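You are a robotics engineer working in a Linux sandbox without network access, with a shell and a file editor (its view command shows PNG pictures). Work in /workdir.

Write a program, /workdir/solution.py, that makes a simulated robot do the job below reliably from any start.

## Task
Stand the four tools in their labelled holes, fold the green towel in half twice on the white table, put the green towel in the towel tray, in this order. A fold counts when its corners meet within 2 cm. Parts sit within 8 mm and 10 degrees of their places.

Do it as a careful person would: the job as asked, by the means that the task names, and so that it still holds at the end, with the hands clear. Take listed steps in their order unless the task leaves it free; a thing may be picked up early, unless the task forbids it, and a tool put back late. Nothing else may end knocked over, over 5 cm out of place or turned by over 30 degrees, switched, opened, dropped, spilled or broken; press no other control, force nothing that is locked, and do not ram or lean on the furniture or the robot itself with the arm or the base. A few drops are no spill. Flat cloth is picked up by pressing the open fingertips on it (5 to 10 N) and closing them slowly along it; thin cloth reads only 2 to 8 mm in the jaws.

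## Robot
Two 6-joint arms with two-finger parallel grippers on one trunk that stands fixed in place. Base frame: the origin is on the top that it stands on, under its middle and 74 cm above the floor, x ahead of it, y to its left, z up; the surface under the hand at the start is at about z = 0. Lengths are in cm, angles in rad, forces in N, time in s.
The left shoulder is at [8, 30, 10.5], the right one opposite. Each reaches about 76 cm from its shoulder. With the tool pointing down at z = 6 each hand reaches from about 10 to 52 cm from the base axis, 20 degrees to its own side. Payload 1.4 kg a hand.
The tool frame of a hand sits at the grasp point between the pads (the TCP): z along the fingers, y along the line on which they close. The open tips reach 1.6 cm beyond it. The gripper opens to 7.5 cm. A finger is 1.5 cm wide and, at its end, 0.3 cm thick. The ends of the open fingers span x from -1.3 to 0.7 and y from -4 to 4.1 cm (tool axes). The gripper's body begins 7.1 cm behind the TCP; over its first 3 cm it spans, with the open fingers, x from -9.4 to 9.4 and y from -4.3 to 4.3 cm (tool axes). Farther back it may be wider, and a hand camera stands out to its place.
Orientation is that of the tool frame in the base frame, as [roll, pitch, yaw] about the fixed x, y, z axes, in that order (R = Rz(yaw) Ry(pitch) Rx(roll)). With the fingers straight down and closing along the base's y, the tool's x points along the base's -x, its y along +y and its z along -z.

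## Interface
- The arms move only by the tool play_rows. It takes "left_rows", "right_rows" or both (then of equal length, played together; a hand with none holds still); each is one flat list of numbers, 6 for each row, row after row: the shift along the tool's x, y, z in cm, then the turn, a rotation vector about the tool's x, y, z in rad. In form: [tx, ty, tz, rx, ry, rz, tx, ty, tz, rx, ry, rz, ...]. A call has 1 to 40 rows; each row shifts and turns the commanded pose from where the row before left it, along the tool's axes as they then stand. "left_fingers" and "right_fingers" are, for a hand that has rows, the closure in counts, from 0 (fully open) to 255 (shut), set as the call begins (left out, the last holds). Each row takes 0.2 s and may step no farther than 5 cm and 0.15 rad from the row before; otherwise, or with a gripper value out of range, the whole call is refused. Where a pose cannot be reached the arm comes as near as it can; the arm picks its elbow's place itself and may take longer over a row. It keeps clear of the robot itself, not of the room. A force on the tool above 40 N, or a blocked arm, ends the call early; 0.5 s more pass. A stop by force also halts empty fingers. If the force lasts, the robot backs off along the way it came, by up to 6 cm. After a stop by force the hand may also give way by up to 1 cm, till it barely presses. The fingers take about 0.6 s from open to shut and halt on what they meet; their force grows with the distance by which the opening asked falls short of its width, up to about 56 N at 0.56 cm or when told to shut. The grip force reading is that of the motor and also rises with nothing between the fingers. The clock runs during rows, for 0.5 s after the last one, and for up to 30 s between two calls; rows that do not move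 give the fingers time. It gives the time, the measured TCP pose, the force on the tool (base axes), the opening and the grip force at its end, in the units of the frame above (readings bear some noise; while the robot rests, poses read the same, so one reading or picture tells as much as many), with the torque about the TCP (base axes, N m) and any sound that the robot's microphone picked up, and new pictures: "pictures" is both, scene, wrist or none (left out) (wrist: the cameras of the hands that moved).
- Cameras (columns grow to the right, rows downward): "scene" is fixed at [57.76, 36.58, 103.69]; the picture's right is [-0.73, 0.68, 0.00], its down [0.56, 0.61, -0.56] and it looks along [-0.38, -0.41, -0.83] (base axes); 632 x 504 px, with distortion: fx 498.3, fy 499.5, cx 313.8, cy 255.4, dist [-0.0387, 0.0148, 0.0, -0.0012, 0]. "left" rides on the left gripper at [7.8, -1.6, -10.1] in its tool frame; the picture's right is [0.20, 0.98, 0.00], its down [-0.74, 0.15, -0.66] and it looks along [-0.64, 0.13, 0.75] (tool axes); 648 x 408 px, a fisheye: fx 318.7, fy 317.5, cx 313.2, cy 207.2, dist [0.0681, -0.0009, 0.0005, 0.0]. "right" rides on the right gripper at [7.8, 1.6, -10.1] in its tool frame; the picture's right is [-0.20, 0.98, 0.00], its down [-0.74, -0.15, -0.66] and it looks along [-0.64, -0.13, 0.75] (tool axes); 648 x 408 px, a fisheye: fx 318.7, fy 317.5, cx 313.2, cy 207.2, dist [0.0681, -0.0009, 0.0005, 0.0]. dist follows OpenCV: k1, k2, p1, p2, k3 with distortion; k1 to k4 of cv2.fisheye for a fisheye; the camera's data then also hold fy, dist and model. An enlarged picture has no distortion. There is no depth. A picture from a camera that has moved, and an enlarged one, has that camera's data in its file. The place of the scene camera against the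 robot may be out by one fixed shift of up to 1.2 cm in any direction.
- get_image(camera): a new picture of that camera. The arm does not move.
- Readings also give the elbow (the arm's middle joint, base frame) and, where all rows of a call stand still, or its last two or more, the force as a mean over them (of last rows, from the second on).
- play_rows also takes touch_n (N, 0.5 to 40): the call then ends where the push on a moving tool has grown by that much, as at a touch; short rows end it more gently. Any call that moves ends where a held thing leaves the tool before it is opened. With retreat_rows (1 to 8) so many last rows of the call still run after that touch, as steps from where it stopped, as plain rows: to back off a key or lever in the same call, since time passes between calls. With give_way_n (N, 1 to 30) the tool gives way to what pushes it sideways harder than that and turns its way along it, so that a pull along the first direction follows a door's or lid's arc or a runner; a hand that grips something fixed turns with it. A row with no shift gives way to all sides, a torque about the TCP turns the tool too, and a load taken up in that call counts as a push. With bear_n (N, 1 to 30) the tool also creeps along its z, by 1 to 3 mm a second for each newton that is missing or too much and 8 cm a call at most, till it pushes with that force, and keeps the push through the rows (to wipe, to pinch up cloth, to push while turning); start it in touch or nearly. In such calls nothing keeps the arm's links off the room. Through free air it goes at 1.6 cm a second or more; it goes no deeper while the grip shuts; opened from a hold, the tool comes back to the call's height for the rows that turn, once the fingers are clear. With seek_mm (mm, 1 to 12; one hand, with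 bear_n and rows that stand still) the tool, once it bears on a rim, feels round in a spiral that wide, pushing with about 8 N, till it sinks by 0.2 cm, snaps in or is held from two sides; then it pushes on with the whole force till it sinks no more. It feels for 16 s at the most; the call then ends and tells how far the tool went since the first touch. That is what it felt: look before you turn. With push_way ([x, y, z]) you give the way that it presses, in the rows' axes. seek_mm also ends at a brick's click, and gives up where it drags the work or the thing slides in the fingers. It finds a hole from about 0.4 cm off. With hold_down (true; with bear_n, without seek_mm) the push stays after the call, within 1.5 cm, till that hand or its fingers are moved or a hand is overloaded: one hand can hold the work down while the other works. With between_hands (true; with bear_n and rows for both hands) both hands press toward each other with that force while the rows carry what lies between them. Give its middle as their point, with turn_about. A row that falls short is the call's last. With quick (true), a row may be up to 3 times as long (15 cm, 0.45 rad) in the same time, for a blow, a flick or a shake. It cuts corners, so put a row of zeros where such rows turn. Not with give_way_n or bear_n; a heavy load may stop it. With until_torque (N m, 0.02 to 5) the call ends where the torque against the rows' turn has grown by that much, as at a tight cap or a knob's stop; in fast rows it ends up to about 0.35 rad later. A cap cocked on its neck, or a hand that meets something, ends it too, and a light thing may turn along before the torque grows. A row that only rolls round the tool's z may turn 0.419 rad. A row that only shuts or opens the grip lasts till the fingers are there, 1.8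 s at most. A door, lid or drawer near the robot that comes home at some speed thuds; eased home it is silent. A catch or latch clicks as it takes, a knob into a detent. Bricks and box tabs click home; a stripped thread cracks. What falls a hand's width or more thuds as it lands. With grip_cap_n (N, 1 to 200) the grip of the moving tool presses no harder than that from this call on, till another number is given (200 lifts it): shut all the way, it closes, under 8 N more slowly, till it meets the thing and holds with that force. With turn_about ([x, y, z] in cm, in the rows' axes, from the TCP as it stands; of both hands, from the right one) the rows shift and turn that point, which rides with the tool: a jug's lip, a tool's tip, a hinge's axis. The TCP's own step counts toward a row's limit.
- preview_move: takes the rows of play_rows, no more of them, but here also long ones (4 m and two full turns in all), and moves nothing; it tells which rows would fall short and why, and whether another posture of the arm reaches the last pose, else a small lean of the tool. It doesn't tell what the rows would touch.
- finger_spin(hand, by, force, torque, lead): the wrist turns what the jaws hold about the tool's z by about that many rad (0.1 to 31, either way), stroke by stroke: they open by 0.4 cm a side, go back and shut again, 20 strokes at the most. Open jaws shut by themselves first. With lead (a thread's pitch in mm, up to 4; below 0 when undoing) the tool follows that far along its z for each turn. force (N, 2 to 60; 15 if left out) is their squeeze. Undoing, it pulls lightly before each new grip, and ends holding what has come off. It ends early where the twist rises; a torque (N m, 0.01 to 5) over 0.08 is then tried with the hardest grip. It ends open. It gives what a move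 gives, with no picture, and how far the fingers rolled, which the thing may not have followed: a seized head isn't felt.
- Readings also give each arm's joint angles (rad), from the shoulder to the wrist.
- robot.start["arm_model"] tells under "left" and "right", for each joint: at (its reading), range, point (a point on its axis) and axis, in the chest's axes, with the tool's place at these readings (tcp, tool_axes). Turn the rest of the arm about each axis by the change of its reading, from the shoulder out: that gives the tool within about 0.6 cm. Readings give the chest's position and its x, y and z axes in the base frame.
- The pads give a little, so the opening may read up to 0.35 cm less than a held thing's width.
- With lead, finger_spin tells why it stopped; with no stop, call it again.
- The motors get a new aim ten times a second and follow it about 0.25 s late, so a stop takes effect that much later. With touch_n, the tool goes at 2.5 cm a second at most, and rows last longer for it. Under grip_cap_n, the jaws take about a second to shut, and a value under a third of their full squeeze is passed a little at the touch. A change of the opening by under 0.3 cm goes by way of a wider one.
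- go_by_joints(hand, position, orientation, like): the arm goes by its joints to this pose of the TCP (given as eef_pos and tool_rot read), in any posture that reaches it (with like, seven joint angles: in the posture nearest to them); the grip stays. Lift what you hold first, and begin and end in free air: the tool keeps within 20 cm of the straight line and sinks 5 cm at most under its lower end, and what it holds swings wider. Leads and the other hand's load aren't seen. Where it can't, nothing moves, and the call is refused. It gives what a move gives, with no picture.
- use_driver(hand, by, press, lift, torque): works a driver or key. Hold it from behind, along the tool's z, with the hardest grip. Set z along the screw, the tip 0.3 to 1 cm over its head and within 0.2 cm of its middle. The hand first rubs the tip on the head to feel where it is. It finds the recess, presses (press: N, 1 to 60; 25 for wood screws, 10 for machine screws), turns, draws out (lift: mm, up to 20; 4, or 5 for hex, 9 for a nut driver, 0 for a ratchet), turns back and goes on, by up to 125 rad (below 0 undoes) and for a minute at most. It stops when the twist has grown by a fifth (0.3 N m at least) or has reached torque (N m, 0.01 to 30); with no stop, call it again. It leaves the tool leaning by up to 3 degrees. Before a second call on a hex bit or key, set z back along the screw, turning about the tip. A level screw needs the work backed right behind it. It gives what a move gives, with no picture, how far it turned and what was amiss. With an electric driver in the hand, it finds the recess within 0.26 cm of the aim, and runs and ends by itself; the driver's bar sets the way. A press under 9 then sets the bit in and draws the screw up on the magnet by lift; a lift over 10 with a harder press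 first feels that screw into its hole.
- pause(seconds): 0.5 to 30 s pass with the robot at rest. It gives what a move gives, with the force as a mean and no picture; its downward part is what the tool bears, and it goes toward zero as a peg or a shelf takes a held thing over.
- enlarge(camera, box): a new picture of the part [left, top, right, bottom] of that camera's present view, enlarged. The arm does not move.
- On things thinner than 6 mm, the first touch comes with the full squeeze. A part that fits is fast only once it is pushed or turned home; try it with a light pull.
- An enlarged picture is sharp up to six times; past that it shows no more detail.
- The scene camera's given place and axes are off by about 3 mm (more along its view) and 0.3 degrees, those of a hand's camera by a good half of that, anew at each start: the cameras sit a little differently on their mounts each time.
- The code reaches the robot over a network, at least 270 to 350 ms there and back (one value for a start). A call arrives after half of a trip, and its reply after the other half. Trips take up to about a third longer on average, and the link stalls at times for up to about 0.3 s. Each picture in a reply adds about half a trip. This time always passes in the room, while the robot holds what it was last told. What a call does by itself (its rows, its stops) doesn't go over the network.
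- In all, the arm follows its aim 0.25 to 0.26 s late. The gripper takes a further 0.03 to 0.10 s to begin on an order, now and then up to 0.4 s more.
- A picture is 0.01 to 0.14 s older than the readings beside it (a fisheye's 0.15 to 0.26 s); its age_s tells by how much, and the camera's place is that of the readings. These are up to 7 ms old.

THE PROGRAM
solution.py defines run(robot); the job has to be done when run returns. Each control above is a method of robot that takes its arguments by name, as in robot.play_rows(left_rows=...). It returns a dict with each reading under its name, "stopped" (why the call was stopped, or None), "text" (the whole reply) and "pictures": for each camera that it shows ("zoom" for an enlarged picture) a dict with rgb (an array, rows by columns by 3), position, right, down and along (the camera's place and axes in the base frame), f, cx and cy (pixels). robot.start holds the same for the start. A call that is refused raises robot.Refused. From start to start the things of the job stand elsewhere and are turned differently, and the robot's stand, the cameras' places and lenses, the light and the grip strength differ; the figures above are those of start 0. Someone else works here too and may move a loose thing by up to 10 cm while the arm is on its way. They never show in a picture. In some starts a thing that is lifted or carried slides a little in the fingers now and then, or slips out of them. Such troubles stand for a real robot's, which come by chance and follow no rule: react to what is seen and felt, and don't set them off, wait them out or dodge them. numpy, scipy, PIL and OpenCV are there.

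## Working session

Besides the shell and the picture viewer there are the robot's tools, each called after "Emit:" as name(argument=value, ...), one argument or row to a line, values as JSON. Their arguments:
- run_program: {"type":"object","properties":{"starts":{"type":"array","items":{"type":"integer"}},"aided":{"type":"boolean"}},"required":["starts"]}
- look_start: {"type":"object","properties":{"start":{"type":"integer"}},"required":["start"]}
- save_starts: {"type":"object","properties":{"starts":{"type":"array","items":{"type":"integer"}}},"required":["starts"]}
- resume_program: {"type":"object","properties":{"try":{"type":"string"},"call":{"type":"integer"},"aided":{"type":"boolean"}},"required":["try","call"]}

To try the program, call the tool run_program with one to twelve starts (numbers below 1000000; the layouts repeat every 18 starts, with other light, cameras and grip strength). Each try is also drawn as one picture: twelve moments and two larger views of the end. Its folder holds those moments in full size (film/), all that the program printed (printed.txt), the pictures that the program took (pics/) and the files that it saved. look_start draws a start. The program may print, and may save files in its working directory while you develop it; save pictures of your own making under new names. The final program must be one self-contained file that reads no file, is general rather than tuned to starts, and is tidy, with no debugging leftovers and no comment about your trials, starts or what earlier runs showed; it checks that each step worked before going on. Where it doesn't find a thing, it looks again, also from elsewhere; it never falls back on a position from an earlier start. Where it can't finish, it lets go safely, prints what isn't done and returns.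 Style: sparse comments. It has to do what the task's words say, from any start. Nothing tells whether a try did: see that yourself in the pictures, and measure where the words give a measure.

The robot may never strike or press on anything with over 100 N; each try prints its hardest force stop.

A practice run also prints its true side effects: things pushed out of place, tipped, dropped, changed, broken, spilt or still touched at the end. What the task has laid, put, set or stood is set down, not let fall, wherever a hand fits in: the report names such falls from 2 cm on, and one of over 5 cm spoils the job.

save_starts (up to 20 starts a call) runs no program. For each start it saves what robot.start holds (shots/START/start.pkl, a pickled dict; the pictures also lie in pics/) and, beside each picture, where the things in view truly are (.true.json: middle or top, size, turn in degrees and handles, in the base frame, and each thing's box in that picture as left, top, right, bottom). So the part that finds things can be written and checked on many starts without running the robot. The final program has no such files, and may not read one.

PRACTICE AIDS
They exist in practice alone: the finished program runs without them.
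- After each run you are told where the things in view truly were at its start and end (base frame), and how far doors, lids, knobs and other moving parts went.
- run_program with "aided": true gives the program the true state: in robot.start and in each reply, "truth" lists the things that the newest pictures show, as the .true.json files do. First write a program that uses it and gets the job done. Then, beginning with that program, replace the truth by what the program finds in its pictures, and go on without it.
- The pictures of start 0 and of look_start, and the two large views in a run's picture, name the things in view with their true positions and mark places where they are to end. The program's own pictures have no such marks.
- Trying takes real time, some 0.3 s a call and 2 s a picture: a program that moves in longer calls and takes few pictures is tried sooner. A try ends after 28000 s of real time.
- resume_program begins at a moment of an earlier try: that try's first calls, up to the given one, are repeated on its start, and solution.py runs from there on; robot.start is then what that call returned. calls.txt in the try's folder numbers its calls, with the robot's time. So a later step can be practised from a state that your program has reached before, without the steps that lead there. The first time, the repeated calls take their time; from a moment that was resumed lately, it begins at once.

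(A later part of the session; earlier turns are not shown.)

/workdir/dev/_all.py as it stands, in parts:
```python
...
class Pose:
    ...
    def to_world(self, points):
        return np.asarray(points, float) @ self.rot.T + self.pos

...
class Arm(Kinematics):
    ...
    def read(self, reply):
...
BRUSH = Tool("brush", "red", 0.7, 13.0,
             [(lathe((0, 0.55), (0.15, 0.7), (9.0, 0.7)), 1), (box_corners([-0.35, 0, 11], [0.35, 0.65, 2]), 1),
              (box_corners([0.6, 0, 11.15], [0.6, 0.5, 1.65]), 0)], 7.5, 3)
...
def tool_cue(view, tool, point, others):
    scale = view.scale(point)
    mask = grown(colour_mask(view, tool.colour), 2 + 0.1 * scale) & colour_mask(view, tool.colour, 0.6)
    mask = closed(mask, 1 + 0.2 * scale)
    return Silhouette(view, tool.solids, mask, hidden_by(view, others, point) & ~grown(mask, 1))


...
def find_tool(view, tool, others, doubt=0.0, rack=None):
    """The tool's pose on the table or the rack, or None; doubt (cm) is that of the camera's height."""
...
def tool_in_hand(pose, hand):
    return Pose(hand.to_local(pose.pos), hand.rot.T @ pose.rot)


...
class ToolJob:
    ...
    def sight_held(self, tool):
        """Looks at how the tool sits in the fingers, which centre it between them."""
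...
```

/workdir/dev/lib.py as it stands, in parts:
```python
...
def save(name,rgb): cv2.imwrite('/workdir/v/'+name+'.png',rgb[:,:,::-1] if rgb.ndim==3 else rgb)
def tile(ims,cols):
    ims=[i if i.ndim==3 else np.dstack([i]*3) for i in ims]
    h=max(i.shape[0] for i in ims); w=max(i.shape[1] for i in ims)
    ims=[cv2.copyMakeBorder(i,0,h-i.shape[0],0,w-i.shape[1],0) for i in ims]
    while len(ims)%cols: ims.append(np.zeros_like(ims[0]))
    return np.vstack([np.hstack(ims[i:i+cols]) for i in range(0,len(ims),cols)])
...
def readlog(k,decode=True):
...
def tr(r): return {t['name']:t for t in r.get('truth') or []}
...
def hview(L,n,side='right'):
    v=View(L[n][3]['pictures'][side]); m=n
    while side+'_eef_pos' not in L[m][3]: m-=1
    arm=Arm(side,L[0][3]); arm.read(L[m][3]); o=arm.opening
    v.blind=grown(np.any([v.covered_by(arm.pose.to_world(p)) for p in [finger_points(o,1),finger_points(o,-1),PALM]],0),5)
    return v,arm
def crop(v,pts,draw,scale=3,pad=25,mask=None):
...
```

Emit:
run_program(
  starts=[3,4,7,8,9,13],
  aided=true,
)

```text
start 3: the program ran to its end; ended at 241 s after 124 calls; force stops 0; side effects: none; picture: runs/006_start3/film.png
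truly, at the start (base frame, cm): plate cleaner bottle middle [37.3, -34.4, 5.8], turned 69.0 degrees; bed glue tube middle [30.6, -31.3, 4.6], turned 106.0 degrees; nozzle needle tube middle [33.7, -40.3, 3.7], turned 119.0 degrees; nozzle brush middle [27.8, -55.7, 1.0], turned -99.0 degrees; green towel middle [26.6, -9.2, 1.6], its own corners [[21.3, -13.7, 0.1], [30.3, -19.5, 1.0], [28.5, 3.7, 0.1], [23.9, 1.1, 0.1]], 24% lying open; tray top [28.2, 20.7, 0.4], turned 83.0 degrees; towel tray middle [28.2, 20.7, 1.3], turned 83.0 degrees; red motor plug middle [35.3, 43.8, 0.6], turned -180.0 degrees; blue motor plug middle [40.0, 48.8, 0.6], turned -180.0 degrees; green motor plug middle [25.9, 44.8, 0.6], turned -180.0 degrees; yellow motor plug middle [30.6, 49.8, 0.6], turned -180.0 degrees
truly, at the end (base frame, cm): plate cleaner bottle middle [15.5, -53.3, 6.2], turned 9.0 degrees; bed glue tube middle [15.6, -48.3, 5.0], turned 46.0 degrees; nozzle needle tube middle [15.6, -43.8, 4.1], turned 79.0 degrees; nozzle brush middle [15.6, -39.2, 6.9], turned -19.0 degrees; green towel middle [26.6, -9.2, 1.6], its own corners [[21.3, -13.7, 0.1], [30.3, -19.5, 1.0], [28.5, 3.7, 0.1], [23.9, 1.1, 0.1]], 24% lying open; white table top [15.5, -14.0, 0.0], turned -90.0 degrees; tray top [28.2, 20.7, 0.4], turned 83.0 degrees; towel tray middle [28.2, 20.7, 1.3], turned 83.0 degrees; red motor plug middle [35.3, 43.8, 0.6], turned -180.0 degrees; blue motor plug middle [40.0, 48.8, 0.6], turned -180.0 degrees; green motor plug middle [25.9, 44.8, 0.6], turned -180.0 degrees; yellow motor plug middle [30.6, 49.8, 0.6], turned -180.0 degrees
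s] hole brush [3] [-0.39 -0.01  0.63] [ 0. -0.  0.] [-1.8 -1.3] 0.722 [0.94 0.7 ]
[101 195s] route 0 1 0 0.156
[103 201s] seen brush (array([-0.17,  0.29,  0.55]), array([1.03, 2.86, 0.83]))
[108 210s] table at [ 0.03 -0.06 -0.15] [-0.6 -0.6  1.5]
[109 213s] gripped 1.26 [ 0.02 -0.08 -0.15] [ 0.   -0.06  0.08]
[110 214s] route 0 1 2 1.313
[112 219s] held [-4.15  0.04  5.46] [0.09 0.04 0.54] [-1.01  0.02 -1.17] [0.76 0.73]
[114 225s] lowered 0.272 [-0.3 -1.9 -1. ] 1.26 ([15.6, -39.2, 10.1], 3, 3.5)
[116 227s] held [-4.17  0.04  5.46] [-0.03  0.04  0.  ] [0.21 0.1  0.24] [0.78 0.76]
[121 237s] lowered 3.304 [-1.2 -0.2  4.1] 1.26 ([15.8, -39.4, 6.9], 2, 0.4)
[124 240s] in hole? brush [ 0.06 -0.17  0.18] [-1.42  4.68] [0.77 0.78]
                                                                                                                                                                                                                                                                                                                                                                                                                                                                                                                                                                                                                                                                                                                                                                                                                                                                                                                                                                                                                                                                                                                                                                                                                                                                                                                                                                                                                                                                                                                                                            
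[]
plate cleaner bottle [15.5, -53.3, 6.2] 0 [0.4, 12.0]
bed glue tube [15.6, -48.3, 5.0] 0 [0.4, 9.6]
nozzle needle tube [15.6, -43.8, 4.1] 0 [0.4, 7.8]
nozzle brush [15.6, -39.2, 6.9] 0 [0.4, 13.4]
towel tray [28.2, 20.7, 1.3] 0 [0.0, 2.5]
real time 235 cpu 11

start 4: the program ran to its end; ended at 162 s after 77 calls; force stops 0; side effects: none; picture: runs/006_start4/film.png
truly, at the start (base frame, cm): plate cleaner bottle middle [26.1, -28.1, 5.8], turned 116.0 degrees; bed glue tube middle [33.8, -38.1, 4.6], turned 105.0 degrees; nozzle needle tube middle [26.3, -47.2, 3.7], turned 93.0 degrees; nozzle brush middle [32.8, -53.0, 1.0], turned -110.0 degrees; green towel middle [26.6, -9.2, 1.6], its own corners [[21.3, -13.7, 0.1], [30.3, -19.5, 1.0], [28.5, 3.7, 0.1], [23.9, 1.1, 0.1]], 24% lying open; white table top [15.5, -14.0, 0.0], turned -90.0 degrees; tray top [30.0, 16.4, 0.4], turned 87.0 degrees; red motor plug middle [35.3, 43.8, 0.6], turned -180.0 degrees; towel tray middle [30.0, 16.4, 1.3], turned 87.0 degrees; blue motor plug middle [40.0, 48.8, 0.6], turned -180.0 degrees; green motor plug middle [25.9, 44.8, 0.6], turned -180.0 degrees; yellow motor plug middle [30.6, 49.8, 0.6], turned -180.0 degrees
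truly, at the end (base frame, cm): plate cleaner bottle middle [15.6, -53.2, 6.2], turned 45.0 degrees; bed glue tube middle [15.5, -48.3, 5.0], turned 55.0 degrees; nozzle needle tube middle [15.6, -43.8, 4.1], turned 63.0 degrees; nozzle brush middle [15.4, -39.3, 6.9], turned -17.0 degrees; green towel middle [26.6, -9.2, 1.6], its own corners [[21.3, -13.7, 0.1], [30.3, -19.5, 1.0], [28.5, 3.7, 0.1], [23.9, 1.1, 0.1]], 24% lying open; white table top [15.5, -14.0, 0.0], turned -90.0 degrees; tray top [30.0, 16.4, 0.4], turned 87.0 degrees; towel tray middle [30.0, 16.4, 1.3], turned 87.0 degrees; green motor plug middle [25.9, 44.8, 0.6], turned -180.0 degrees; red motor plug middle [35.3, 43.8, 0.6], turned -180.0 degrees; yellow motor plug middle [30.6, 49.8, 0.6], turned -180.0 degrees; blue motor plug middle [40.0, 48.8, 0.6], turned -180.0 degrees
'along': 5.5, 'tilt': 0.6, 'cost': 0.1, 'lean': 0.0, 'reverse': 0, 'jaws': 3.6, 'rise': 4.5} [ 0.42  0.03  0.91  1.43  0.63 -0.53]
[62 121s] route 0 0 2 0.349
[64 128s] hole brush [3] [-0.32  0.32  0.49] [ 0.01  0.01 -0.  ] [ 2.3  -1.49] 0.7 [0.96 0.65]
[64 128s] route 0 1 0 0.62
[66 134s] seen brush (array([-0.51, -0.83,  0.84]), array([-0.53, -1.6 ,  0.33]))
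[68 139s] table at [ 0.05  0.07 -0.28] [ 0.4  0.7 -0.2]
[69 142s] gripped 1.23 [-0.08  0.17 -0.33] [-0.11  0.14  0.12]
[70 144s] route 0 1 0 0.346
[72 150s] held [-4.79 -0.12  4.57] [-0.05 -0.12  0.1 ] [0.2  0.33 0.29] [0.71 0.67]
[74 158s] lowered 3.61 [-0.5  0.   2. ] 1.23 ([15.4, -39.2, 6.9], 1, 0.4)
[77 162s] in hole? brush [ 0.02 -0.14 -0.02] [1.89 0.49] [0.75 0.72]
                                                                                                                                                                                                                                                                                                                                                                                                                                                                                                                                                                                                                                                                                                                                                                                                                                                                                                                                                                                                                                                                                                                                                                                                                                                                                                                                                                                                                                                                                                                                                            
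[]
plate cleaner bottle [15.6, -53.2, 6.2] 0 [0.4, 12.0]
bed glue tube [15.5, -48.3, 5.0] 0 [0.4, 9.6]
nozzle needle tube [15.6, -43.8, 4.1] 0 [0.4, 7.8]
nozzle brush [15.4, -39.3, 6.9] 0 [0.4, 13.4]
towel tray [30.0, 16.4, 1.3] 0 [0.0, 2.5]
real time 160 cpu 8

start 7: the program ran to its end; ended at 239 s after 105 calls; force stops 0; side effects: none; picture: runs/006_start7/film.png
truly, at the start (base frame, cm): plate cleaner bottle middle [37.5, -31.1, 5.8], turned 72.0 degrees; bed glue tube middle [24.8, -28.8, 4.6], turned 71.0 degrees; nozzle needle tube middle [24.6, -46.6, 3.7], turned 96.0 degrees; nozzle brush middle [40.6, -48.8, 1.0], turned -93.0 degrees; green towel middle [26.6, -9.2, 1.6], its own corners [[21.3, -13.7, 0.1], [30.3, -19.5, 1.0], [28.5, 3.7, 0.1], [23.9, 1.1, 0.1]], 24% lying open; white table top [15.5, -14.0, 0.0], turned -90.0 degrees; tray top [27.2, 21.5, 0.4], turned 97.0 degrees; towel tray middle [27.2, 21.5, 1.3], turned 97.0 degrees; red motor plug middle [35.3, 43.8, 0.6], turned -180.0 degrees; blue motor plug middle [40.0, 48.8, 0.6], turned -180.0 degrees; green motor plug middle [25.9, 44.8, 0.6], turned -180.0 degrees; yellow motor plug middle [30.6, 49.8, 0.6], turned -180.0 degrees
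truly, at the end (base frame, cm): plate cleaner bottle middle [15.6, -53.3, 6.2], turned 0.0 degrees; bed glue tube middle [15.4, -48.3, 5.0], turned 5.0 degrees; nozzle needle tube middle [15.6, -43.9, 4.1], turned 65.0 degrees; nozzle brush middle [15.6, -39.4, 6.9], turned -21.0 degrees; green towel middle [26.6, -9.2, 1.6], its own corners [[21.3, -13.7, 0.1], [30.3, -19.5, 1.0], [28.5, 3.7, 0.1], [23.9, 1.1, 0.1]], 24% lying open; white table top [15.5, -14.0, 0.0], turned -90.0 degrees; tray top [27.2, 21.5, 0.4], turned 97.0 degrees; towel tray middle [27.2, 21.5, 1.3], turned 97.0 degrees; green motor plug middle [25.9, 44.8, 0.6], turned -180.0 degrees; red motor plug middle [35.3, 43.8, 0.6], turned -180.0 degrees; yellow motor plug middle [30.6, 49.8, 0.6], turned -180.0 degrees
 165s] held [-4.8   0.06  4.75] [-0.09  0.06  0.  ] [0.19 0.   0.23] [0.76 0.65]
[86 174s] lowered 0.129 [ 0.7  0.7 -0.7] 1.25 ([15.0, -40.4, 10.2], 3, 3.7)
[87 192s] sought 0.732 [ 0.28 -0.34 -0.74] [0.14 0.17 8.08] 1.25 ([15.2, -40.4, 10.0], 13, 3.4)
[89 194s] held [-4.73  0.09  4.84] [0.07 0.09 0.09] [-0.32 -0.27 -0.39] [0.79 0.67]
[94 203s] lowered 0.171 [-0.4 -1.  -0.8] 1.25 ([14.9, -40.9, 10.2], 3, 3.6)
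[95 221s] sought 0.703 [ 0.23 -0.45 -0.71] [0.1  0.15 8.11] 1.25 ([15.2, -40.9, 10.0], 12, 3.4)
[97 223s] held [-4.68  0.1   4.92] [0.04 0.1  0.08] [-0.2  -0.19 -0.24] [0.79 0.68]
[102 235s] lowered 3.48 [2.9 1.5 3.2] 1.25 ([15.3, -39.3, 6.9], 3, 0.4)
[105 238s] in hole? brush [ 0.05 -0.19 -0.32] [ 2.9  -1.38] [0.69 0.71]
                                                                                                                                                                                                                                                                                                                                                                                                                                                                                                                                                                                                                                                                                                                                                                                                                                                                                                                                                                                                                                                                                                                                                                                                                                                                                                                                                                                                                                                                                                                                                            
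[]
plate cleaner bottle [15.6, -53.3, 6.2] 0 [0.4, 12.0]
bed glue tube [15.4, -48.3, 5.0] 0 [0.4, 9.6]
nozzle needle tube [15.6, -43.9, 4.1] 0 [0.4, 7.8]
nozzle brush [15.6, -39.4, 6.9] 0 [0.4, 13.4]
towel tray [27.2, 21.5, 1.3] 0 [0.0, 2.5]
real time 243 cpu 8

start 8: the program ran to its end; ended at 207 s after 94 calls; force stops 0; side effects: none; picture: runs/006_start8/film.png
truly, at the start (base frame, cm): plate cleaner bottle middle [37.6, -27.2, 5.8], turned 119.0 degrees; bed glue tube middle [26.5, -30.3, 4.6], turned 78.0 degrees; nozzle needle tube middle [42.7, -36.2, 3.7], turned 59.0 degrees; nozzle brush middle [25.7, -58.2, 1.0], turned -77.0 degrees; green towel middle [26.6, -9.2, 1.6], its own corners [[21.3, -13.7, 0.1], [30.3, -19.5, 1.0], [28.5, 3.7, 0.1], [23.9, 1.1, 0.1]], 24% lying open; white table top [15.5, -14.0, 0.0], turned -90.0 degrees; tray top [33.0, 21.9, 0.4], turned 94.0 degrees; towel tray middle [33.0, 21.9, 1.3], turned 94.0 degrees; red motor plug middle [35.3, 43.8, 0.6], turned -180.0 degrees; blue motor plug middle [40.0, 48.8, 0.6], turned -180.0 degrees; green motor plug middle [25.9, 44.8, 0.6], turned -180.0 degrees; yellow motor plug middle [30.6, 49.8, 0.6], turned -180.0 degrees
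truly, at the end (base frame, cm): plate cleaner bottle middle [15.6, -53.2, 6.2], turned 50.0 degrees; bed glue tube middle [15.5, -48.3, 5.0], turned 16.0 degrees; nozzle needle tube middle [15.5, -43.8, 4.1], turned -2.0 degrees; nozzle brush middle [15.5, -39.1, 6.9], turned -18.0 degrees; green towel middle [26.6, -9.2, 1.6], its own corners [[21.3, -13.7, 0.1], [30.3, -19.5, 1.0], [28.5, 3.7, 0.1], [23.9, 1.1, 0.1]], 24% lying open; white table top [15.5, -14.0, 0.0], turned -90.0 degrees; tray top [33.0, 21.9, 0.4], turned 94.0 degrees; towel tray middle [33.0, 21.9, 1.3], turned 94.0 degrees; green motor plug middle [25.9, 44.8, 0.6], turned -180.0 degrees; red motor plug middle [35.3, 43.8, 0.6], turned -180.0 degrees; yellow motor plug middle [30.6, 49.8, 0.6], turned -180.0 degrees
.6 {'along': 5.5, 'tilt': 0.68, 'cost': 0.02, 'lean': 0.0, 'reverse': 0, 'jaws': 3.6, 'rise': 4.5} [ 0.4  -0.06  0.91  1.43  0.61 -0.6 ]
[76 165s] route 0 0 2 1.012
[78 171s] hole brush [3] [-0.75  0.57 -0.02] [0. 0. 0.] [ 0.35 -2.67] 0.769 [0.93 0.66]
[78 171s] route 0 1 0 0.256
[80 177s] seen brush (array([ 0.02, -0.35,  0.53]), array([ 0.16,  0.38, -1.3 ]))
[84 184s] table at [0.08 0.01 0.25] [-1.3  0.1 -0.3]
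[85 187s] gripped 1.24 [0.09 0.03 0.26] [-0.55 -0.2   0.11]
[86 189s] route 0 1 2 0.877
[88 194s] held [-4.17 -0.04  4.92] [ 0.18 -0.04  0.18] [-0.39  0.04 -0.49] [0.78 0.77]
[91 203s] lowered 3.651 [ 0.4 -0.2  2.4] 1.24 ([15.8, -39.1, 6.9], 2, 0.4)
[94 207s] in hole? brush [-0.06 -0.14  0.  ] [-0.28  1.63] [0.78 0.78]
                                                                                                                                                                                                                                                                                                                                                                                                                                                                                                                                                                                                                                                                                                                                                                                                                                                                                                                                                                                                                                                                                                                                                                                                                                                                                                                                                                                                                                                                                                                                                            
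[]
plate cleaner bottle [15.6, -53.2, 6.2] 0 [0.4, 12.0]
bed glue tube [15.5, -48.3, 5.0] 0 [0.4, 9.6]
nozzle needle tube [15.5, -43.8, 4.1] 0 [0.4, 7.8]
nozzle brush [15.5, -39.1, 6.9] 0 [0.4, 13.4]
towel tray [33.0, 21.9, 1.3] 0 [0.0, 2.5]
real time 198 cpu 8

start 9: the program ran to its end; ended at 185 s after 94 calls; force stops 0; side effects: none; picture: runs/006_start9/film.png
truly, at the start (base frame, cm): plate cleaner bottle middle [34.2, -31.4, 5.8], turned 68.0 degrees; bed glue tube middle [41.4, -32.8, 4.6], turned 80.0 degrees; nozzle needle tube middle [33.7, -38.6, 3.7], turned 81.0 degrees; nozzle brush middle [38.2, -50.8, 1.0], turned -93.0 degrees; green towel middle [26.6, -9.2, 1.6], its own corners [[21.3, -13.7, 0.1], [30.3, -19.5, 1.0], [28.5, 3.7, 0.1], [23.9, 1.1, 0.1]], 24% lying open; white table top [15.5, -14.0, 0.0], turned -90.0 degrees; tray top [33.7, 18.7, 0.4], turned 80.0 degrees; towel tray middle [33.7, 18.7, 1.3], turned 80.0 degrees; red motor plug middle [35.3, 43.8, 0.6], turned -180.0 degrees; blue motor plug middle [40.0, 48.8, 0.6], turned -180.0 degrees; green motor plug middle [25.9, 44.8, 0.6], turned -180.0 degrees; yellow motor plug middle [30.6, 49.8, 0.6], turned -180.0 degrees
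truly, at the end (base frame, cm): plate cleaner bottle middle [15.4, -53.3, 6.2], turned -4.0 degrees; bed glue tube middle [15.5, -48.5, 5.0], turned 17.0 degrees; nozzle needle tube middle [15.5, -43.9, 4.1], turned 41.0 degrees; nozzle brush middle [15.1, -39.1, 6.9], turned -22.0 degrees; green towel middle [26.6, -9.2, 1.6], its own corners [[21.3, -13.7, 0.1], [30.3, -19.5, 1.0], [28.5, 3.7, 0.1], [23.9, 1.1, 0.1]], 24% lying open; white table top [15.5, -14.0, 0.0], turned -90.0 degrees; tray top [33.7, 18.7, 0.4], turned 80.0 degrees; towel tray middle [33.7, 18.7, 1.3], turned 80.0 degrees; red motor plug middle [35.3, 43.8, 0.6], turned -180.0 degrees; blue motor plug middle [40.0, 48.8, 0.6], turned -180.0 degrees; green motor plug middle [25.9, 44.8, 0.6], turned -180.0 degrees; yellow motor plug middle [30.6, 49.8, 0.6], turned -180.0 degrees
.43  0.6  -0.59]
[66 128s] route 0 0 2 0.608
[68 136s] hole brush [3] [ 0.58 -0.57  0.85] [-0.02 -0.05 -0.  ] [-1.36 -1.72] 0.525 [0.9  0.67]
[68 136s] route 0 0 0 0.988
[70 141s] seen brush (array([-0.15, -0.07,  0.19]), array([ 0.01, -2.29,  2.84]))
[76 153s] gripped 1.22 [ 0.15 -0.1  -0.74] [-0.28  0.11  0.56]
[77 155s] route 0 1 0 2.929
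[79 160s] held [-4.73 -0.03  4.92] [-0.24 -0.03  0.49] [ 0.85 -0.13  0.95] [0.8 0.7]
[84 168s] lowered -0.21 [-0.5  1.3 -0.3] 1.22 ([15.1, -39.7, 10.0], 6, 3.4)
[86 169s] held [-4.64 -0.08  5.3 ] [ 0.09 -0.08  0.38] [-0.67 -0.09 -0.76] [0.82 0.74]
[91 180s] lowered 3.288 [ 0.6  0.6 -0.5] 1.22 ([15.2, -39.5, 7.0], 6, 0.4)
[94 184s] in hole? brush [ 0.11 -0.7   0.52] [-1.6   6.33] [0.72 0.76]
                                                                                                                                                                                                                                                                                                                                                                                                                                                                                                                                                                                                                                                                                                                                                                                                                                                                                                                                                                                                                                                                                                                                                                                                                                                                                                                                                                                                                                                                                                                                                            
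[]
plate cleaner bottle [15.4, -53.3, 6.2] 0 [0.4, 12.0]
bed glue tube [15.5, -48.5, 5.0] 0 [0.4, 9.6]
nozzle needle tube [15.5, -43.9, 4.1] 0 [0.4, 7.8]
nozzle brush [15.1, -39.1, 6.9] 6 [0.4, 13.5]
towel tray [33.7, 18.7, 1.3] 0 [0.0, 2.5]
real time 170 cpu 7

start 13: the program ran to its end; ended at 193 s after 93 calls; force stops 0; side effects: none; picture: runs/006_start13/film.png
truly, at the start (base frame, cm): plate cleaner bottle middle [29.2, -26.0, 5.8], turned 83.0 degrees; bed glue tube middle [26.4, -33.5, 4.6], turned 101.0 degrees; nozzle needle tube middle [34.9, -39.1, 3.7], turned 97.0 degrees; nozzle brush middle [30.4, -54.0, 1.0], turned -112.0 degrees; green towel middle [26.6, -9.2, 1.6], its own corners [[21.3, -13.7, 0.1], [30.3, -19.5, 1.0], [28.5, 3.7, 0.1], [23.9, 1.1, 0.1]], 24% lying open; white table top [15.5, -14.0, 0.0], turned -90.0 degrees; tray top [27.1, 22.9, 0.4], turned 88.0 degrees; towel tray middle [27.1, 22.9, 1.3], turned 88.0 degrees; red motor plug middle [35.3, 43.8, 0.6], turned -180.0 degrees; blue motor plug middle [40.0, 48.8, 0.6], turned -180.0 degrees; green motor plug middle [25.9, 44.8, 0.6], turned -180.0 degrees; yellow motor plug middle [30.6, 49.8, 0.6], turned -180.0 degrees
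truly, at the end (base frame, cm): plate cleaner bottle middle [15.4, -53.2, 6.2], turned 3.0 degrees; bed glue tube middle [15.4, -48.4, 5.0], turned 52.0 degrees; nozzle needle tube middle [15.5, -43.9, 4.1], turned 47.0 degrees; nozzle brush middle [15.5, -39.1, 6.9], turned -19.0 degrees; green towel middle [26.6, -9.2, 1.6], its own corners [[21.3, -13.7, 0.1], [30.3, -19.5, 1.0], [28.5, 3.7, 0.1], [23.9, 1.1, 0.1]], 24% lying open; white table top [15.5, -14.0, 0.0], turned -90.0 degrees; tray top [27.1, 22.9, 0.4], turned 88.0 degrees; towel tray middle [27.1, 22.9, 1.3], turned 88.0 degrees; green motor plug middle [25.9, 44.8, 0.6], turned -180.0 degrees; red motor plug middle [35.3, 43.8, 0.6], turned -180.0 degrees; yellow motor plug middle [30.6, 49.8, 0.6], turned -180.0 degrees
ong': 5.5, 'tilt': 0.68, 'cost': 0.02, 'lean': 0.0, 'reverse': 0, 'jaws': 3.6, 'rise': 4.5} [ 0.39 -0.06  0.91  1.42  0.61 -0.6 ]
[77 154s] route 0 0 2 1.233
[79 160s] hole brush [3] [ 0.28 -0.02  0.67] [-0. -0. -0.] [-1.57  0.3 ] 0.734 [0.97 0.68]
[79 160s] route 0 1 0 -0.045
[81 165s] seen brush (array([-0.04, -0.64,  0.5 ]), array([ 1.31,  3.58, -0.23]))
[83 170s] table at [-0.01  0.    0.11] [-0.9 -0.1 -0.1]
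[84 173s] gripped 1.22 [-0.04 -0.05  0.14] [ 0.29 -0.03  0.06]
[85 175s] route 0 1 2 2.398
[87 180s] held [-4.55 -0.1   5.02] [-0.16 -0.1   0.17] [0.16 0.39 0.2 ] [0.79 0.77]
[90 189s] lowered 3.837 [-1.  -0.2 -0.6] 1.22 ([15.9, -39.3, 7.1], 4, 0.6)
[93 192s] in hole? brush [ 0.16 -0.27 -0.09] [-3.1   4.56] [0.82 0.8 ]
                                                                                                                                                                                                                                                                                                                                                                                                                                                                                                                                                                                                                                                                                                                                                                                                                                                                                                                                                                                                                                                                                                                                                                                                                                                                                                                                                                                                                                                                                                                                                            
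[]
plate cleaner bottle [15.4, -53.2, 6.2] 0 [0.4, 12.0]
bed glue tube [15.4, -48.4, 5.0] 0 [0.4, 9.6]
nozzle needle tube [15.5, -43.9, 4.1] 0 [0.4, 7.8]
nozzle brush [15.5, -39.1, 6.9] 0 [0.4, 13.4]
towel tray [27.1, 22.9, 1.3] 0 [0.0, 2.5]
real time 175 cpu 8
```

```bash
cd /workdir; for s in 3 4 7; do echo == $s; grep -v -E "route|survey|^ *$|rack \[|scene shift" runs/006_start$s/printed.txt | cut -c1-170 | head -48; done
```

```text
== 3
[9 18s] plan needle tube 1.45 {'yaw': np.float64(-0.62), 'tilt': 0, 'cost': np.float64(0.1), 'jaws': 4.2, 'rise': 4.3} [-1.04 -0.25  0.58  1.24 -0.    0.28]
[12 23s] hole needle tube [2, 1, 0, 3] [ 0.2  -0.41  0.45] [-0.    0.01 -0.  ] [0.79 1.56] 0.772 [0.96 0.99]
[14 27s] seen needle tube (array([ 0.12,  0.19, -0.11]), array([-1.94,  0.15, -0.03]))
[17 34s] gripped 1.72 [-0.1   0.05 -0.25] [ 0.14 -0.18  0.53]
[20 39s] held [-0.52  0.    6.19] [0.13 0.   0.14] [-1.58  0.04 -0.04] [0.94 0.94]
[25 50s] lowered 3.518 [-0.4 -1.4  1.1] 1.72 ([15.6, -43.8, 4.1], 1, 0.4)
[28 53s] in hole? needle tube [ 0.1  -0.05 -0.06] [-0.96  1.29] [0.93 0.64]
[31 56s] plan bed glue 1.532 {'yaw': np.float64(-0.32), 'tilt': 0.15, 'cost': np.float64(0.33), 'jaws': 5.0, 'rise': 4.8} [-1.12 -0.24  0.51  1.15  0.04  0.24]
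[34 61s] hole bed glue [1, 0] [ 0.29 -0.07  1.15] [ 0.01  0.01 -0.  ] [ 1.03 -0.48] 0.7 [0.97 1.  ]
[36 66s] seen bed glue (array([ 0.2 ,  0.3 , -0.12]), array([-1.57, -0.99, -0.03]))
[39 73s] gripped 2.52 [-0.06  0.04 -0.03] [-0.07  0.1   0.24]
[42 79s] held [0.95 0.28 7.04] [ 0.35  0.28 -0.47] [ 0.86 -1.14 -0.09] [0.95 0.95]
[45 85s] lowered 0.497 [-0.5  1.  -0.4] 2.52 ([15.6, -48.2, 8.2], 3, 3.5)
[47 86s] held [1.02 0.28 6.92] [ 0.07  0.28 -0.12] [ 0.78 -0.86 -0.08] [0.96 0.94]
[52 96s] lowered 3.011 [-0.3 -0.9  0.4] 2.52 ([15.6, -48.6, 5.1], 4, 0.4)
[55 100s] in hole? bed glue [ 0.06 -0.04 -0.31] [-0.61  0.4 ] [0.98 0.91]
[62 111s] plan plate cleaner 1.6 {'yaw': np.float64(-0.15), 'tilt': 0.3, 'cost': np.float64(0.45), 'jaws': 5.9, 'rise': 7.8} [-1.19 -0.2   0.51  0.96  0.01  0.01]
[64 115s] hole plate cleaner [] [ 0.17 -0.46  0.86] [0.05 0.11 0.  ] [ 0.11 -1.75] 0.295 [0.97 0.53]
[66 120s] seen plate cleaner (array([-1.05,  0.91, -0.27]), array([-0.3 , -1.01, -0.01]))
[71 132s] gripped 3.42 [ 0.06 -0.02 -0.08] [-0.29  0.21  0.12]
[74 139s] held [2.03 0.13 6.48] [ 0.29  0.13 -0.13] [-1.08 -0.87  0.34] [0.94 0.97]
[79 149s] lowered 3.532 [-0.4 -0.7  0.2] 3.42 ([15.5, -53.3, 6.2], 0, 0.4)
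[82 153s] in hole? plate cleaner [-0.   -0.02  0.19] [0.   1.05] [0.89 0.84]
[84 156s] plan brush -9.0 None None
[84 156s] clearing 1.6 {'along': 3.9, 'tilt': 0, 'cost': 0.43, 'lean': 0.14, 'reverse': 0, 'jaws': 3.6, 'rise': 4.5}
[86 161s] seen brush (array([-0.2 , -0.08,  0.74]), array([0.59, 3.23, 1.05]))
[92 172s] gripped 1.27 [ 0.09 -0.09 -0.67] [-0.19 -0.01  0.76]
[95 180s] set down [-0.09  0.01 -0.17] ([32.1, -39.9, 1.0], 90, 0.0)
[99 188s] in hole? brush [-0.23  0.08 -2.64] [ 6.98 -6.67] [0. 0.]
[99 188s] plan brush 1.6 {'along': 5.5, 'tilt': 0.68, 'cost': 0.02, 'lean': 0.0, 'reverse': 0, 'jaws': 3.6, 'rise': 4.5} [ 0.39 -0.07  0.91  1.42  0.61 -0.6 ]
[101 195s] hole brush [3] [-0.39 -0.01  0.63] [ 0. -0.  0.] [-1.8 -1.3] 0.722 [0.94 0.7 ]
[103 201s] seen brush (array([-0.17,  0.29,  0.55]), array([1.03, 2.86, 0.83]))
[108 210s] table at [ 0.03 -0.06 -0.15] [-0.6 -0.6  1.5]
[109 213s] gripped 1.26 [ 0.02 -0.08 -0.15] [ 0.   -0.06  0.08]
[112 219s] held [-4.15  0.04  5.46] [0.09 0.04 0.54] [-1.01  0.02 -1.17] [0.76 0.73]
[114 225s] lowered 0.272 [-0.3 -1.9 -1. ] 1.26 ([15.6, -39.2, 10.1], 3, 3.5)
[116 227s] held [-4.17  0.04  5.46] [-0.03  0.04  0.  ] [0.21 0.1  0.24] [0.78 0.76]
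[121 237s] lowered 3.304 [-1.2 -0.2  4.1] 1.26 ([15.8, -39.4, 6.9], 2, 0.4)
[124 240s] in hole? brush [ 0.06 -0.17  0.18] [-1.42  4.68] [0.77 0.78]
[]
plate cleaner bottle [15.5, -53.3, 6.2] 0 [0.4, 12.0]
bed glue tube [15.6, -48.3, 5.0] 0 [0.4, 9.6]
nozzle needle tube [15.6, -43.8, 4.1] 0 [0.4, 7.8]
nozzle brush [15.6, -39.2, 6.9] 0 [0.4, 13.4]
towel tray [28.2, 20.7, 1.3] 0 [0.0, 2.5]
real time 235 cpu 11
== 4
[4 5s] plan needle tube 1.6 {'yaw': np.float64(-0.7), 'tilt': 0, 'cost': np.float64(0.0), 'jaws': 4.2, 'rise': 4.3} [-1.02 -0.25  0.58  1.24 -0.    0.2 ]
[6 11s] hole needle tube [2, 1, 0, 3] [-0.19 -0.55  0.49] [-0.02  0.01 -0.  ] [0.51 2.19] 0.755 [0.96 0.99]
[8 15s] seen needle tube (array([-0.35, -0.66, -0.14]), array([-1.67,  0.86, -0.03]))
[13 24s] gripped 1.7 [-0.07 -0.11 -0.03] [-0.54  0.62 -0.26]
[16 28s] held [-0.38 -0.18  6.06] [ 0.12 -0.18 -0.2 ] [-0.95 -0.28 -0.02] [0.93 0.94]
[19 36s] lowered 3.46 [-0.2 -0.5  0.4] 1.7 ([15.6, -43.8, 4.1], 1, 0.4)
[22 40s] in hole? needle tube [ 0.16 -0.06 -0.  ] [-1.16  1.34] [0.87 0.62]
[24 42s] plan bed glue 1.6 {'yaw': np.float64(-0.28), 'tilt': 0, 'cost': np.float64(0.0), 'jaws': 5.0, 'rise': 4.8} [-1.11 -0.1   0.4   1.26 -0.    0.04]
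[26 46s] hole bed glue [1, 0] [-0.35 -0.34  1.29] [ 0. -0. -0.] [ 1.8  -0.42] 0.673 [0.97 1.  ]
[28 50s] seen bed glue (array([ 0.06, -0.41, -0.32]), array([-2.28,  0.02, -0.05]))
[31 58s] gripped 2.5 [ 0.05 -0.08 -0.09] [-0.15 -0.09  0.81]
[34 63s] held [ 0.27 -0.18  7.14] [ 0.78 -0.18 -0.37] [-1.03 -0.32 -0.03] [0.96 0.97]
[37 72s] lowered 3.63 [ 0.   1.  -0.1] 2.46 ([15.6, -48.4, 5.1], 3, 0.4)
[40 76s] in hole? bed glue [ 0.13 -0.22  0.02] [-0.89  2.  ] [0.94 0.93]
[42 78s] plan plate cleaner 1.6 {'yaw': np.float64(-0.16), 'tilt': 0.3, 'cost': np.float64(0.55), 'jaws': 5.9, 'rise': 7.8} [-1.18 -0.2   0.51  0.97  0.06  0.2 ]
[44 82s] hole plate cleaner [] [-0.31 -0.56  1.04] [0.06 0.15 0.  ] [ 0.2  -0.64] 0.227 [0.91 0.48]
[46 87s] seen plate cleaner (array([ 0.04, -0.06, -0.04]), array([-0.39, -0.39, -0.  ]))
[49 96s] gripped 3.39 [-0.06 -0.05 -0.04] [0.37 0.3  0.55]
[52 103s] held [ 1.84 -0.12  6.22] [ 0.18 -0.12 -0.46] [-0.   -0.22  0.  ] [0.97 0.98]
[57 114s] lowered 3.356 [-0.1  0.2  1. ] 3.42 ([15.6, -53.4, 6.2], 2, 0.4)
[60 118s] in hole? plate cleaner [ 0.   -0.1   0.16] [0.06 2.72] [0.79 0.74]
[62 121s] plan brush 1.463 {'along': 5.5, 'tilt': 0.6, 'cost': 0.1, 'lean': 0.0, 'reverse': 0, 'jaws': 3.6, 'rise': 4.5} [ 0.42  0.03  0.91  1.43  0.63 -0.53]
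[64 128s] hole brush [3] [-0.32  0.32  0.49] [ 0.01  0.01 -0.  ] [ 2.3  -1.49] 0.7 [0.96 0.65]
[66 134s] seen brush (array([-0.51, -0.83,  0.84]), array([-0.53, -1.6 ,  0.33]))
[68 139s] table at [ 0.05  0.07 -0.28] [ 0.4  0.7 -0.2]
[69 142s] gripped 1.23 [-0.08  0.17 -0.33] [-0.11  0.14  0.12]
[72 150s] held [-4.79 -0.12  4.57] [-0.05 -0.12  0.1 ] [0.2  0.33 0.29] [0.71 0.67]
[74 158s] lowered 3.61 [-0.5  0.   2. ] 1.23 ([15.4, -39.2, 6.9], 1, 0.4)
[77 162s] in hole? brush [ 0.02 -0.14 -0.02] [1.89 0.49] [0.75 0.72]
[]
plate cleaner bottle [15.6, -53.2, 6.2] 0 [0.4, 12.0]
bed glue tube [15.5, -48.3, 5.0] 0 [0.4, 9.6]
nozzle needle tube [15.6, -43.8, 4.1] 0 [0.4, 7.8]
nozzle brush [15.4, -39.3, 6.9] 0 [0.4, 13.4]
towel tray [30.0, 16.4, 1.3] 0 [0.0, 2.5]
real time 160 cpu 8
== 7
[4 6s] plan needle tube 1.6 {'yaw': np.float64(-0.73), 'tilt': 0, 'cost': np.float64(0.0), 'jaws': 4.2, 'rise': 4.3} [-1.03 -0.25  0.58  1.24 -0.    0.22]
[6 12s] hole needle tube [2, 1, 0, 3] [-0.04  0.66  0.12] [-0.01 -0.    0.  ] [ 2.76 -0.02] 0.767 [0.96 0.99]
[8 16s] seen needle tube (array([-0.23,  0.43, -0.17]), array([ 0.59, -0.16, -0.  ]))
[11 23s] gripped 1.69 [ 0.   -0.   -0.08] [-0.05  0.08  0.2 ]
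[14 28s] held [-0.25 -0.14  6.17] [ 0.   -0.14 -0.05] [-1.59 -0.07  0.03] [0.94 0.92]
[17 36s] lowered 3.201 [-0.4 -0.2  0.6] 1.71 ([15.5, -43.7, 4.1], 2, 0.4)
[20 40s] in hole? needle tube [-0.02 -0.07  0.08] [1.08 0.22] [0.9  0.63]
[22 42s] plan bed glue 1.6 {'yaw': np.float64(0.06), 'tilt': 0, 'cost': np.float64(0.0), 'jaws': 5.0, 'rise': 4.8} [-1.11 -0.1   0.41  1.26 -0.    0.04]
[24 46s] hole bed glue [1, 0] [-0.1   0.9   0.61] [ 0.01  0.   -0.  ] [ 3.56 -1.4 ] 0.725 [0.97 1.  ]
[26 51s] seen bed glue (array([-0.04, -0.26, -0.35]), array([-0.97,  0.99, -0.02]))
[31 60s] gripped 2.53 [-0.01  0.01 -0.08] [-0.3   0.13 -0.01]
[34 66s] held [-0.21 -0.05  7.18] [ 0.23 -0.05 -0.33] [-0.38 -1.09  0.  ] [0.92 0.89]
[39 77s] lowered 3.359 [ 0.7 -0.6  0.8] 2.53 ([15.5, -48.4, 5.0], 2, 0.4)
[42 81s] in hole? bed glue [-0.15 -0.02 -0.06] [ 1.68 -0.71] [0.97 0.93]
[44 84s] plan plate cleaner 1.6 {'yaw': np.float64(-0.03), 'tilt': 0.3, 'cost': np.float64(0.45), 'jaws': 5.9, 'rise': 7.8} [-1.19 -0.21  0.52  0.96  0.02  0.06]
[46 88s] hole plate cleaner [] [-0.07  0.78  0.29] [ 0.13  0.11 -0.  ] [0.14 0.2 ] 0.248 [0.97 0.47]
[48 93s] seen plate cleaner (array([-0.08, -0.12, -0.42]), array([ 1.72,  0.75, -0.03]))
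[51 102s] gripped 3.41 [-0.    0.1  -0.17] [ 0.18 -0.29  0.24]
[54 109s] held [ 1.95 -0.19  6.63] [ 0.05 -0.19  0.17] [-3.06  0.15  1.14] [0.92 0.93]
[59 120s] lowered 3.545 [-0.9 -0.2  3. ] 3.41 ([15.2, -53.0, 6.3], 5, 0.3)
[62 123s] in hole? plate cleaner [-0.04  0.06  0.1 ] [ 3.21 -1.72] [0.93 0.55]
[64 126s] plan brush 1.6 {'along': 5.5, 'tilt': 0.68, 'cost': 0.02, 'lean': 0.0, 'reverse': 0, 'jaws': 3.6, 'rise': 4.5} [ 0.4  -0.07  0.91  1.43  0.61 -0.6 ]
[66 133s] hole brush [3] [ 0.54 -0.39  1.1 ] [ 0.01 -0.01 -0.  ] [-0.2  -1.23] 0.636 [0.93 0.67]
[68 139s] seen brush (array([-0.18,  0.08,  0.09]), array([ 0.03, -1.04,  2.92]))
[74 151s] gripped 1.25 [ 0.19 -0.13 -0.44] [-0.12  0.03  0.4 ]
[77 158s] held [-4.71  0.09  4.74] [-0.47  0.09  0.08] [2.02 0.04 2.31] [0.78 0.65]
[79 164s] lowered -0.128 [-0.4 -0.9  0. ] 1.25 ([15.0, -40.5, 10.2], 3, 3.7)
[81 165s] held [-4.8   0.06  4.75] [-0.09  0.06  0.  ] [0.19 0.   0.23] [0.76 0.65]
[86 174s] lowered 0.129 [ 0.7  0.7 -0.7] 1.25 ([15.0, -40.4, 10.2], 3, 3.7)
[87 192s] sought 0.732 [ 0.28 -0.34 -0.74] [0.14 0.17 8.08] 1.25 ([15.2, -40.4, 10.0], 13, 3.4)
[89 194s] held [-4.73  0.09  4.84] [0.07 0.09 0.09] [-0.32 -0.27 -0.39] [0.79 0.67]
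[94 203s] lowered 0.171 [-0.4 -1.  -0.8] 1.25 ([14.9, -40.9, 10.2], 3, 3.6)
[95 221s] sought 0.703 [ 0.23 -0.45 -0.71] [0.1  0.15 8.11] 1.25 ([15.2, -40.9, 10.0], 12, 3.4)
[97 223s] held [-4.68  0.1   4.92] [0.04 0.1  0.08] [-0.2  -0.19 -0.24] [0.79 0.68]
[102 235s] lowered 3.48 [2.9 1.5 3.2] 1.25 ([15.3, -39.3, 6.9], 3, 0.4)
[105 238s] in hole? brush [ 0.05 -0.19 -0.32] [ 2.9  -1.38] [0.69 0.71]
[]
plate cleaner bottle [15.6, -53.3, 6.2] 0 [0.4, 12.0]
bed glue tube [15.4, -48.3, 5.0] 0 [0.4, 9.6]
nozzle needle tube [15.6, -43.9, 4.1] 0 [0.4, 7.8]
nozzle brush [15.6, -39.4, 6.9] 0 [0.4, 13.4]
towel tray [27.2, 21.5, 1.3] 0 [0.0, 2.5]
real time 243 cpu 8
```

```bash
cd /workdir; cat > dev/a21.py <<'E'
exec(open('/workdir/dev/lib.py').read())
ims=[];ims2=[]
for s,a,g,h in ((7,68,74,77),(4,66,69,72),(9,70,76,79),(3,103,109,112)):
    L={e[0]:e for e in readlog((6,s))}; tool=BRUSH
    v,arm=hview(L,a); p=find_tool(v,tool,{},0.5)
    ims.append(crop(v,p.to_world(tool.points),[p.to_world(a) for a,_ in tool.solids],1.6,mask=tool_cue(v,tool,p.pos,{}).mask))
    arm.read(L[g][3]); held=tool_in_hand(p,arm.pose)
    v,arm=hview(L,h)
    class R: pass
    rig=R(); rig.right=arm; rig.hand_view=lambda a:v
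    j=ToolJob(rig); j.held=held; j.sight_held(tool); p=j.held
    ims2.append(crop(v,p.to_world(tool.points),[p.to_world(a) for a,_ in tool.solids],1.6,mask=tool_cue(v,tool,p.pos,{}).mask))
    print(tr(L[h][3])['nozzle brush'],tr(L[a][3])['nozzle brush'])
save('a',tile(ims+ims2,8))
E
python3 dev/a21.py
```

```text
held [-4.71  0.09  4.74] [-0.47  0.09  0.08] [2.02 0.04 2.31] [0.78 0.65]
{'name': 'nozzle brush', 'centre': [15.4, -39.9, 12.0], 'size': [1.4, 1.9, 13.0], 'yaw': -22.0, 'tilt': 13, 'foot_top_z': [5.4, 18.6]} {'name': 'nozzle brush', 'centre': [40.6, -48.8, 1.0], 'size': [1.4, 1.9, 13.0], 'yaw': -93.0, 'tilt': 90, 'foot_top_z': [0.0, 1.9]}
held [-4.79 -0.12  4.54] [ 0.11 -0.12  0.31] [0.22 0.34 0.33] [0.71 0.67]
{'name': 'nozzle brush', 'centre': [15.4, -38.9, 12.4], 'size': [1.4, 1.9, 13.0], 'yaw': -21.0, 'tilt': 27, 'foot_top_z': [6.1, 18.7]} {'name': 'nozzle brush', 'centre': [32.8, -53.0, 1.0], 'size': [1.4, 1.9, 13.0], 'yaw': -110.0, 'tilt': 90, 'foot_top_z': [0.0, 1.9]}
held [-4.73 -0.03  4.92] [-0.24 -0.03  0.49] [ 0.85 -0.13  0.95] [0.8 0.7]
{'name': 'nozzle brush', 'centre': [15.3, -40.1, 11.8], 'size': [1.4, 1.9, 13.0], 'yaw': -23.0, 'tilt': 10, 'foot_top_z': [5.2, 18.4]} {'name': 'nozzle brush', 'centre': [38.2, -50.8, 1.0], 'size': [1.4, 1.9, 13.0], 'yaw': -93.0, 'tilt': 90, 'foot_top_z': [0.0, 1.9]}
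held [-4.18  0.03  5.42] [0.15 0.03 0.62] [-0.84  0.04 -0.97] [0.77 0.73]
{'name': 'nozzle brush', 'centre': [16.0, -39.1, 12.4], 'size': [1.4, 1.9, 13.0], 'yaw': -20.0, 'tilt': 16, 'foot_top_z': [5.9, 19.0]} {'name': 'nozzle brush', 'centre': [32.1, -39.9, 1.0], 'size': [1.4, 1.9, 13.0], 'yaw': -108.0, 'tilt': 90, 'foot_top_z': [0.0, 1.9]}
```

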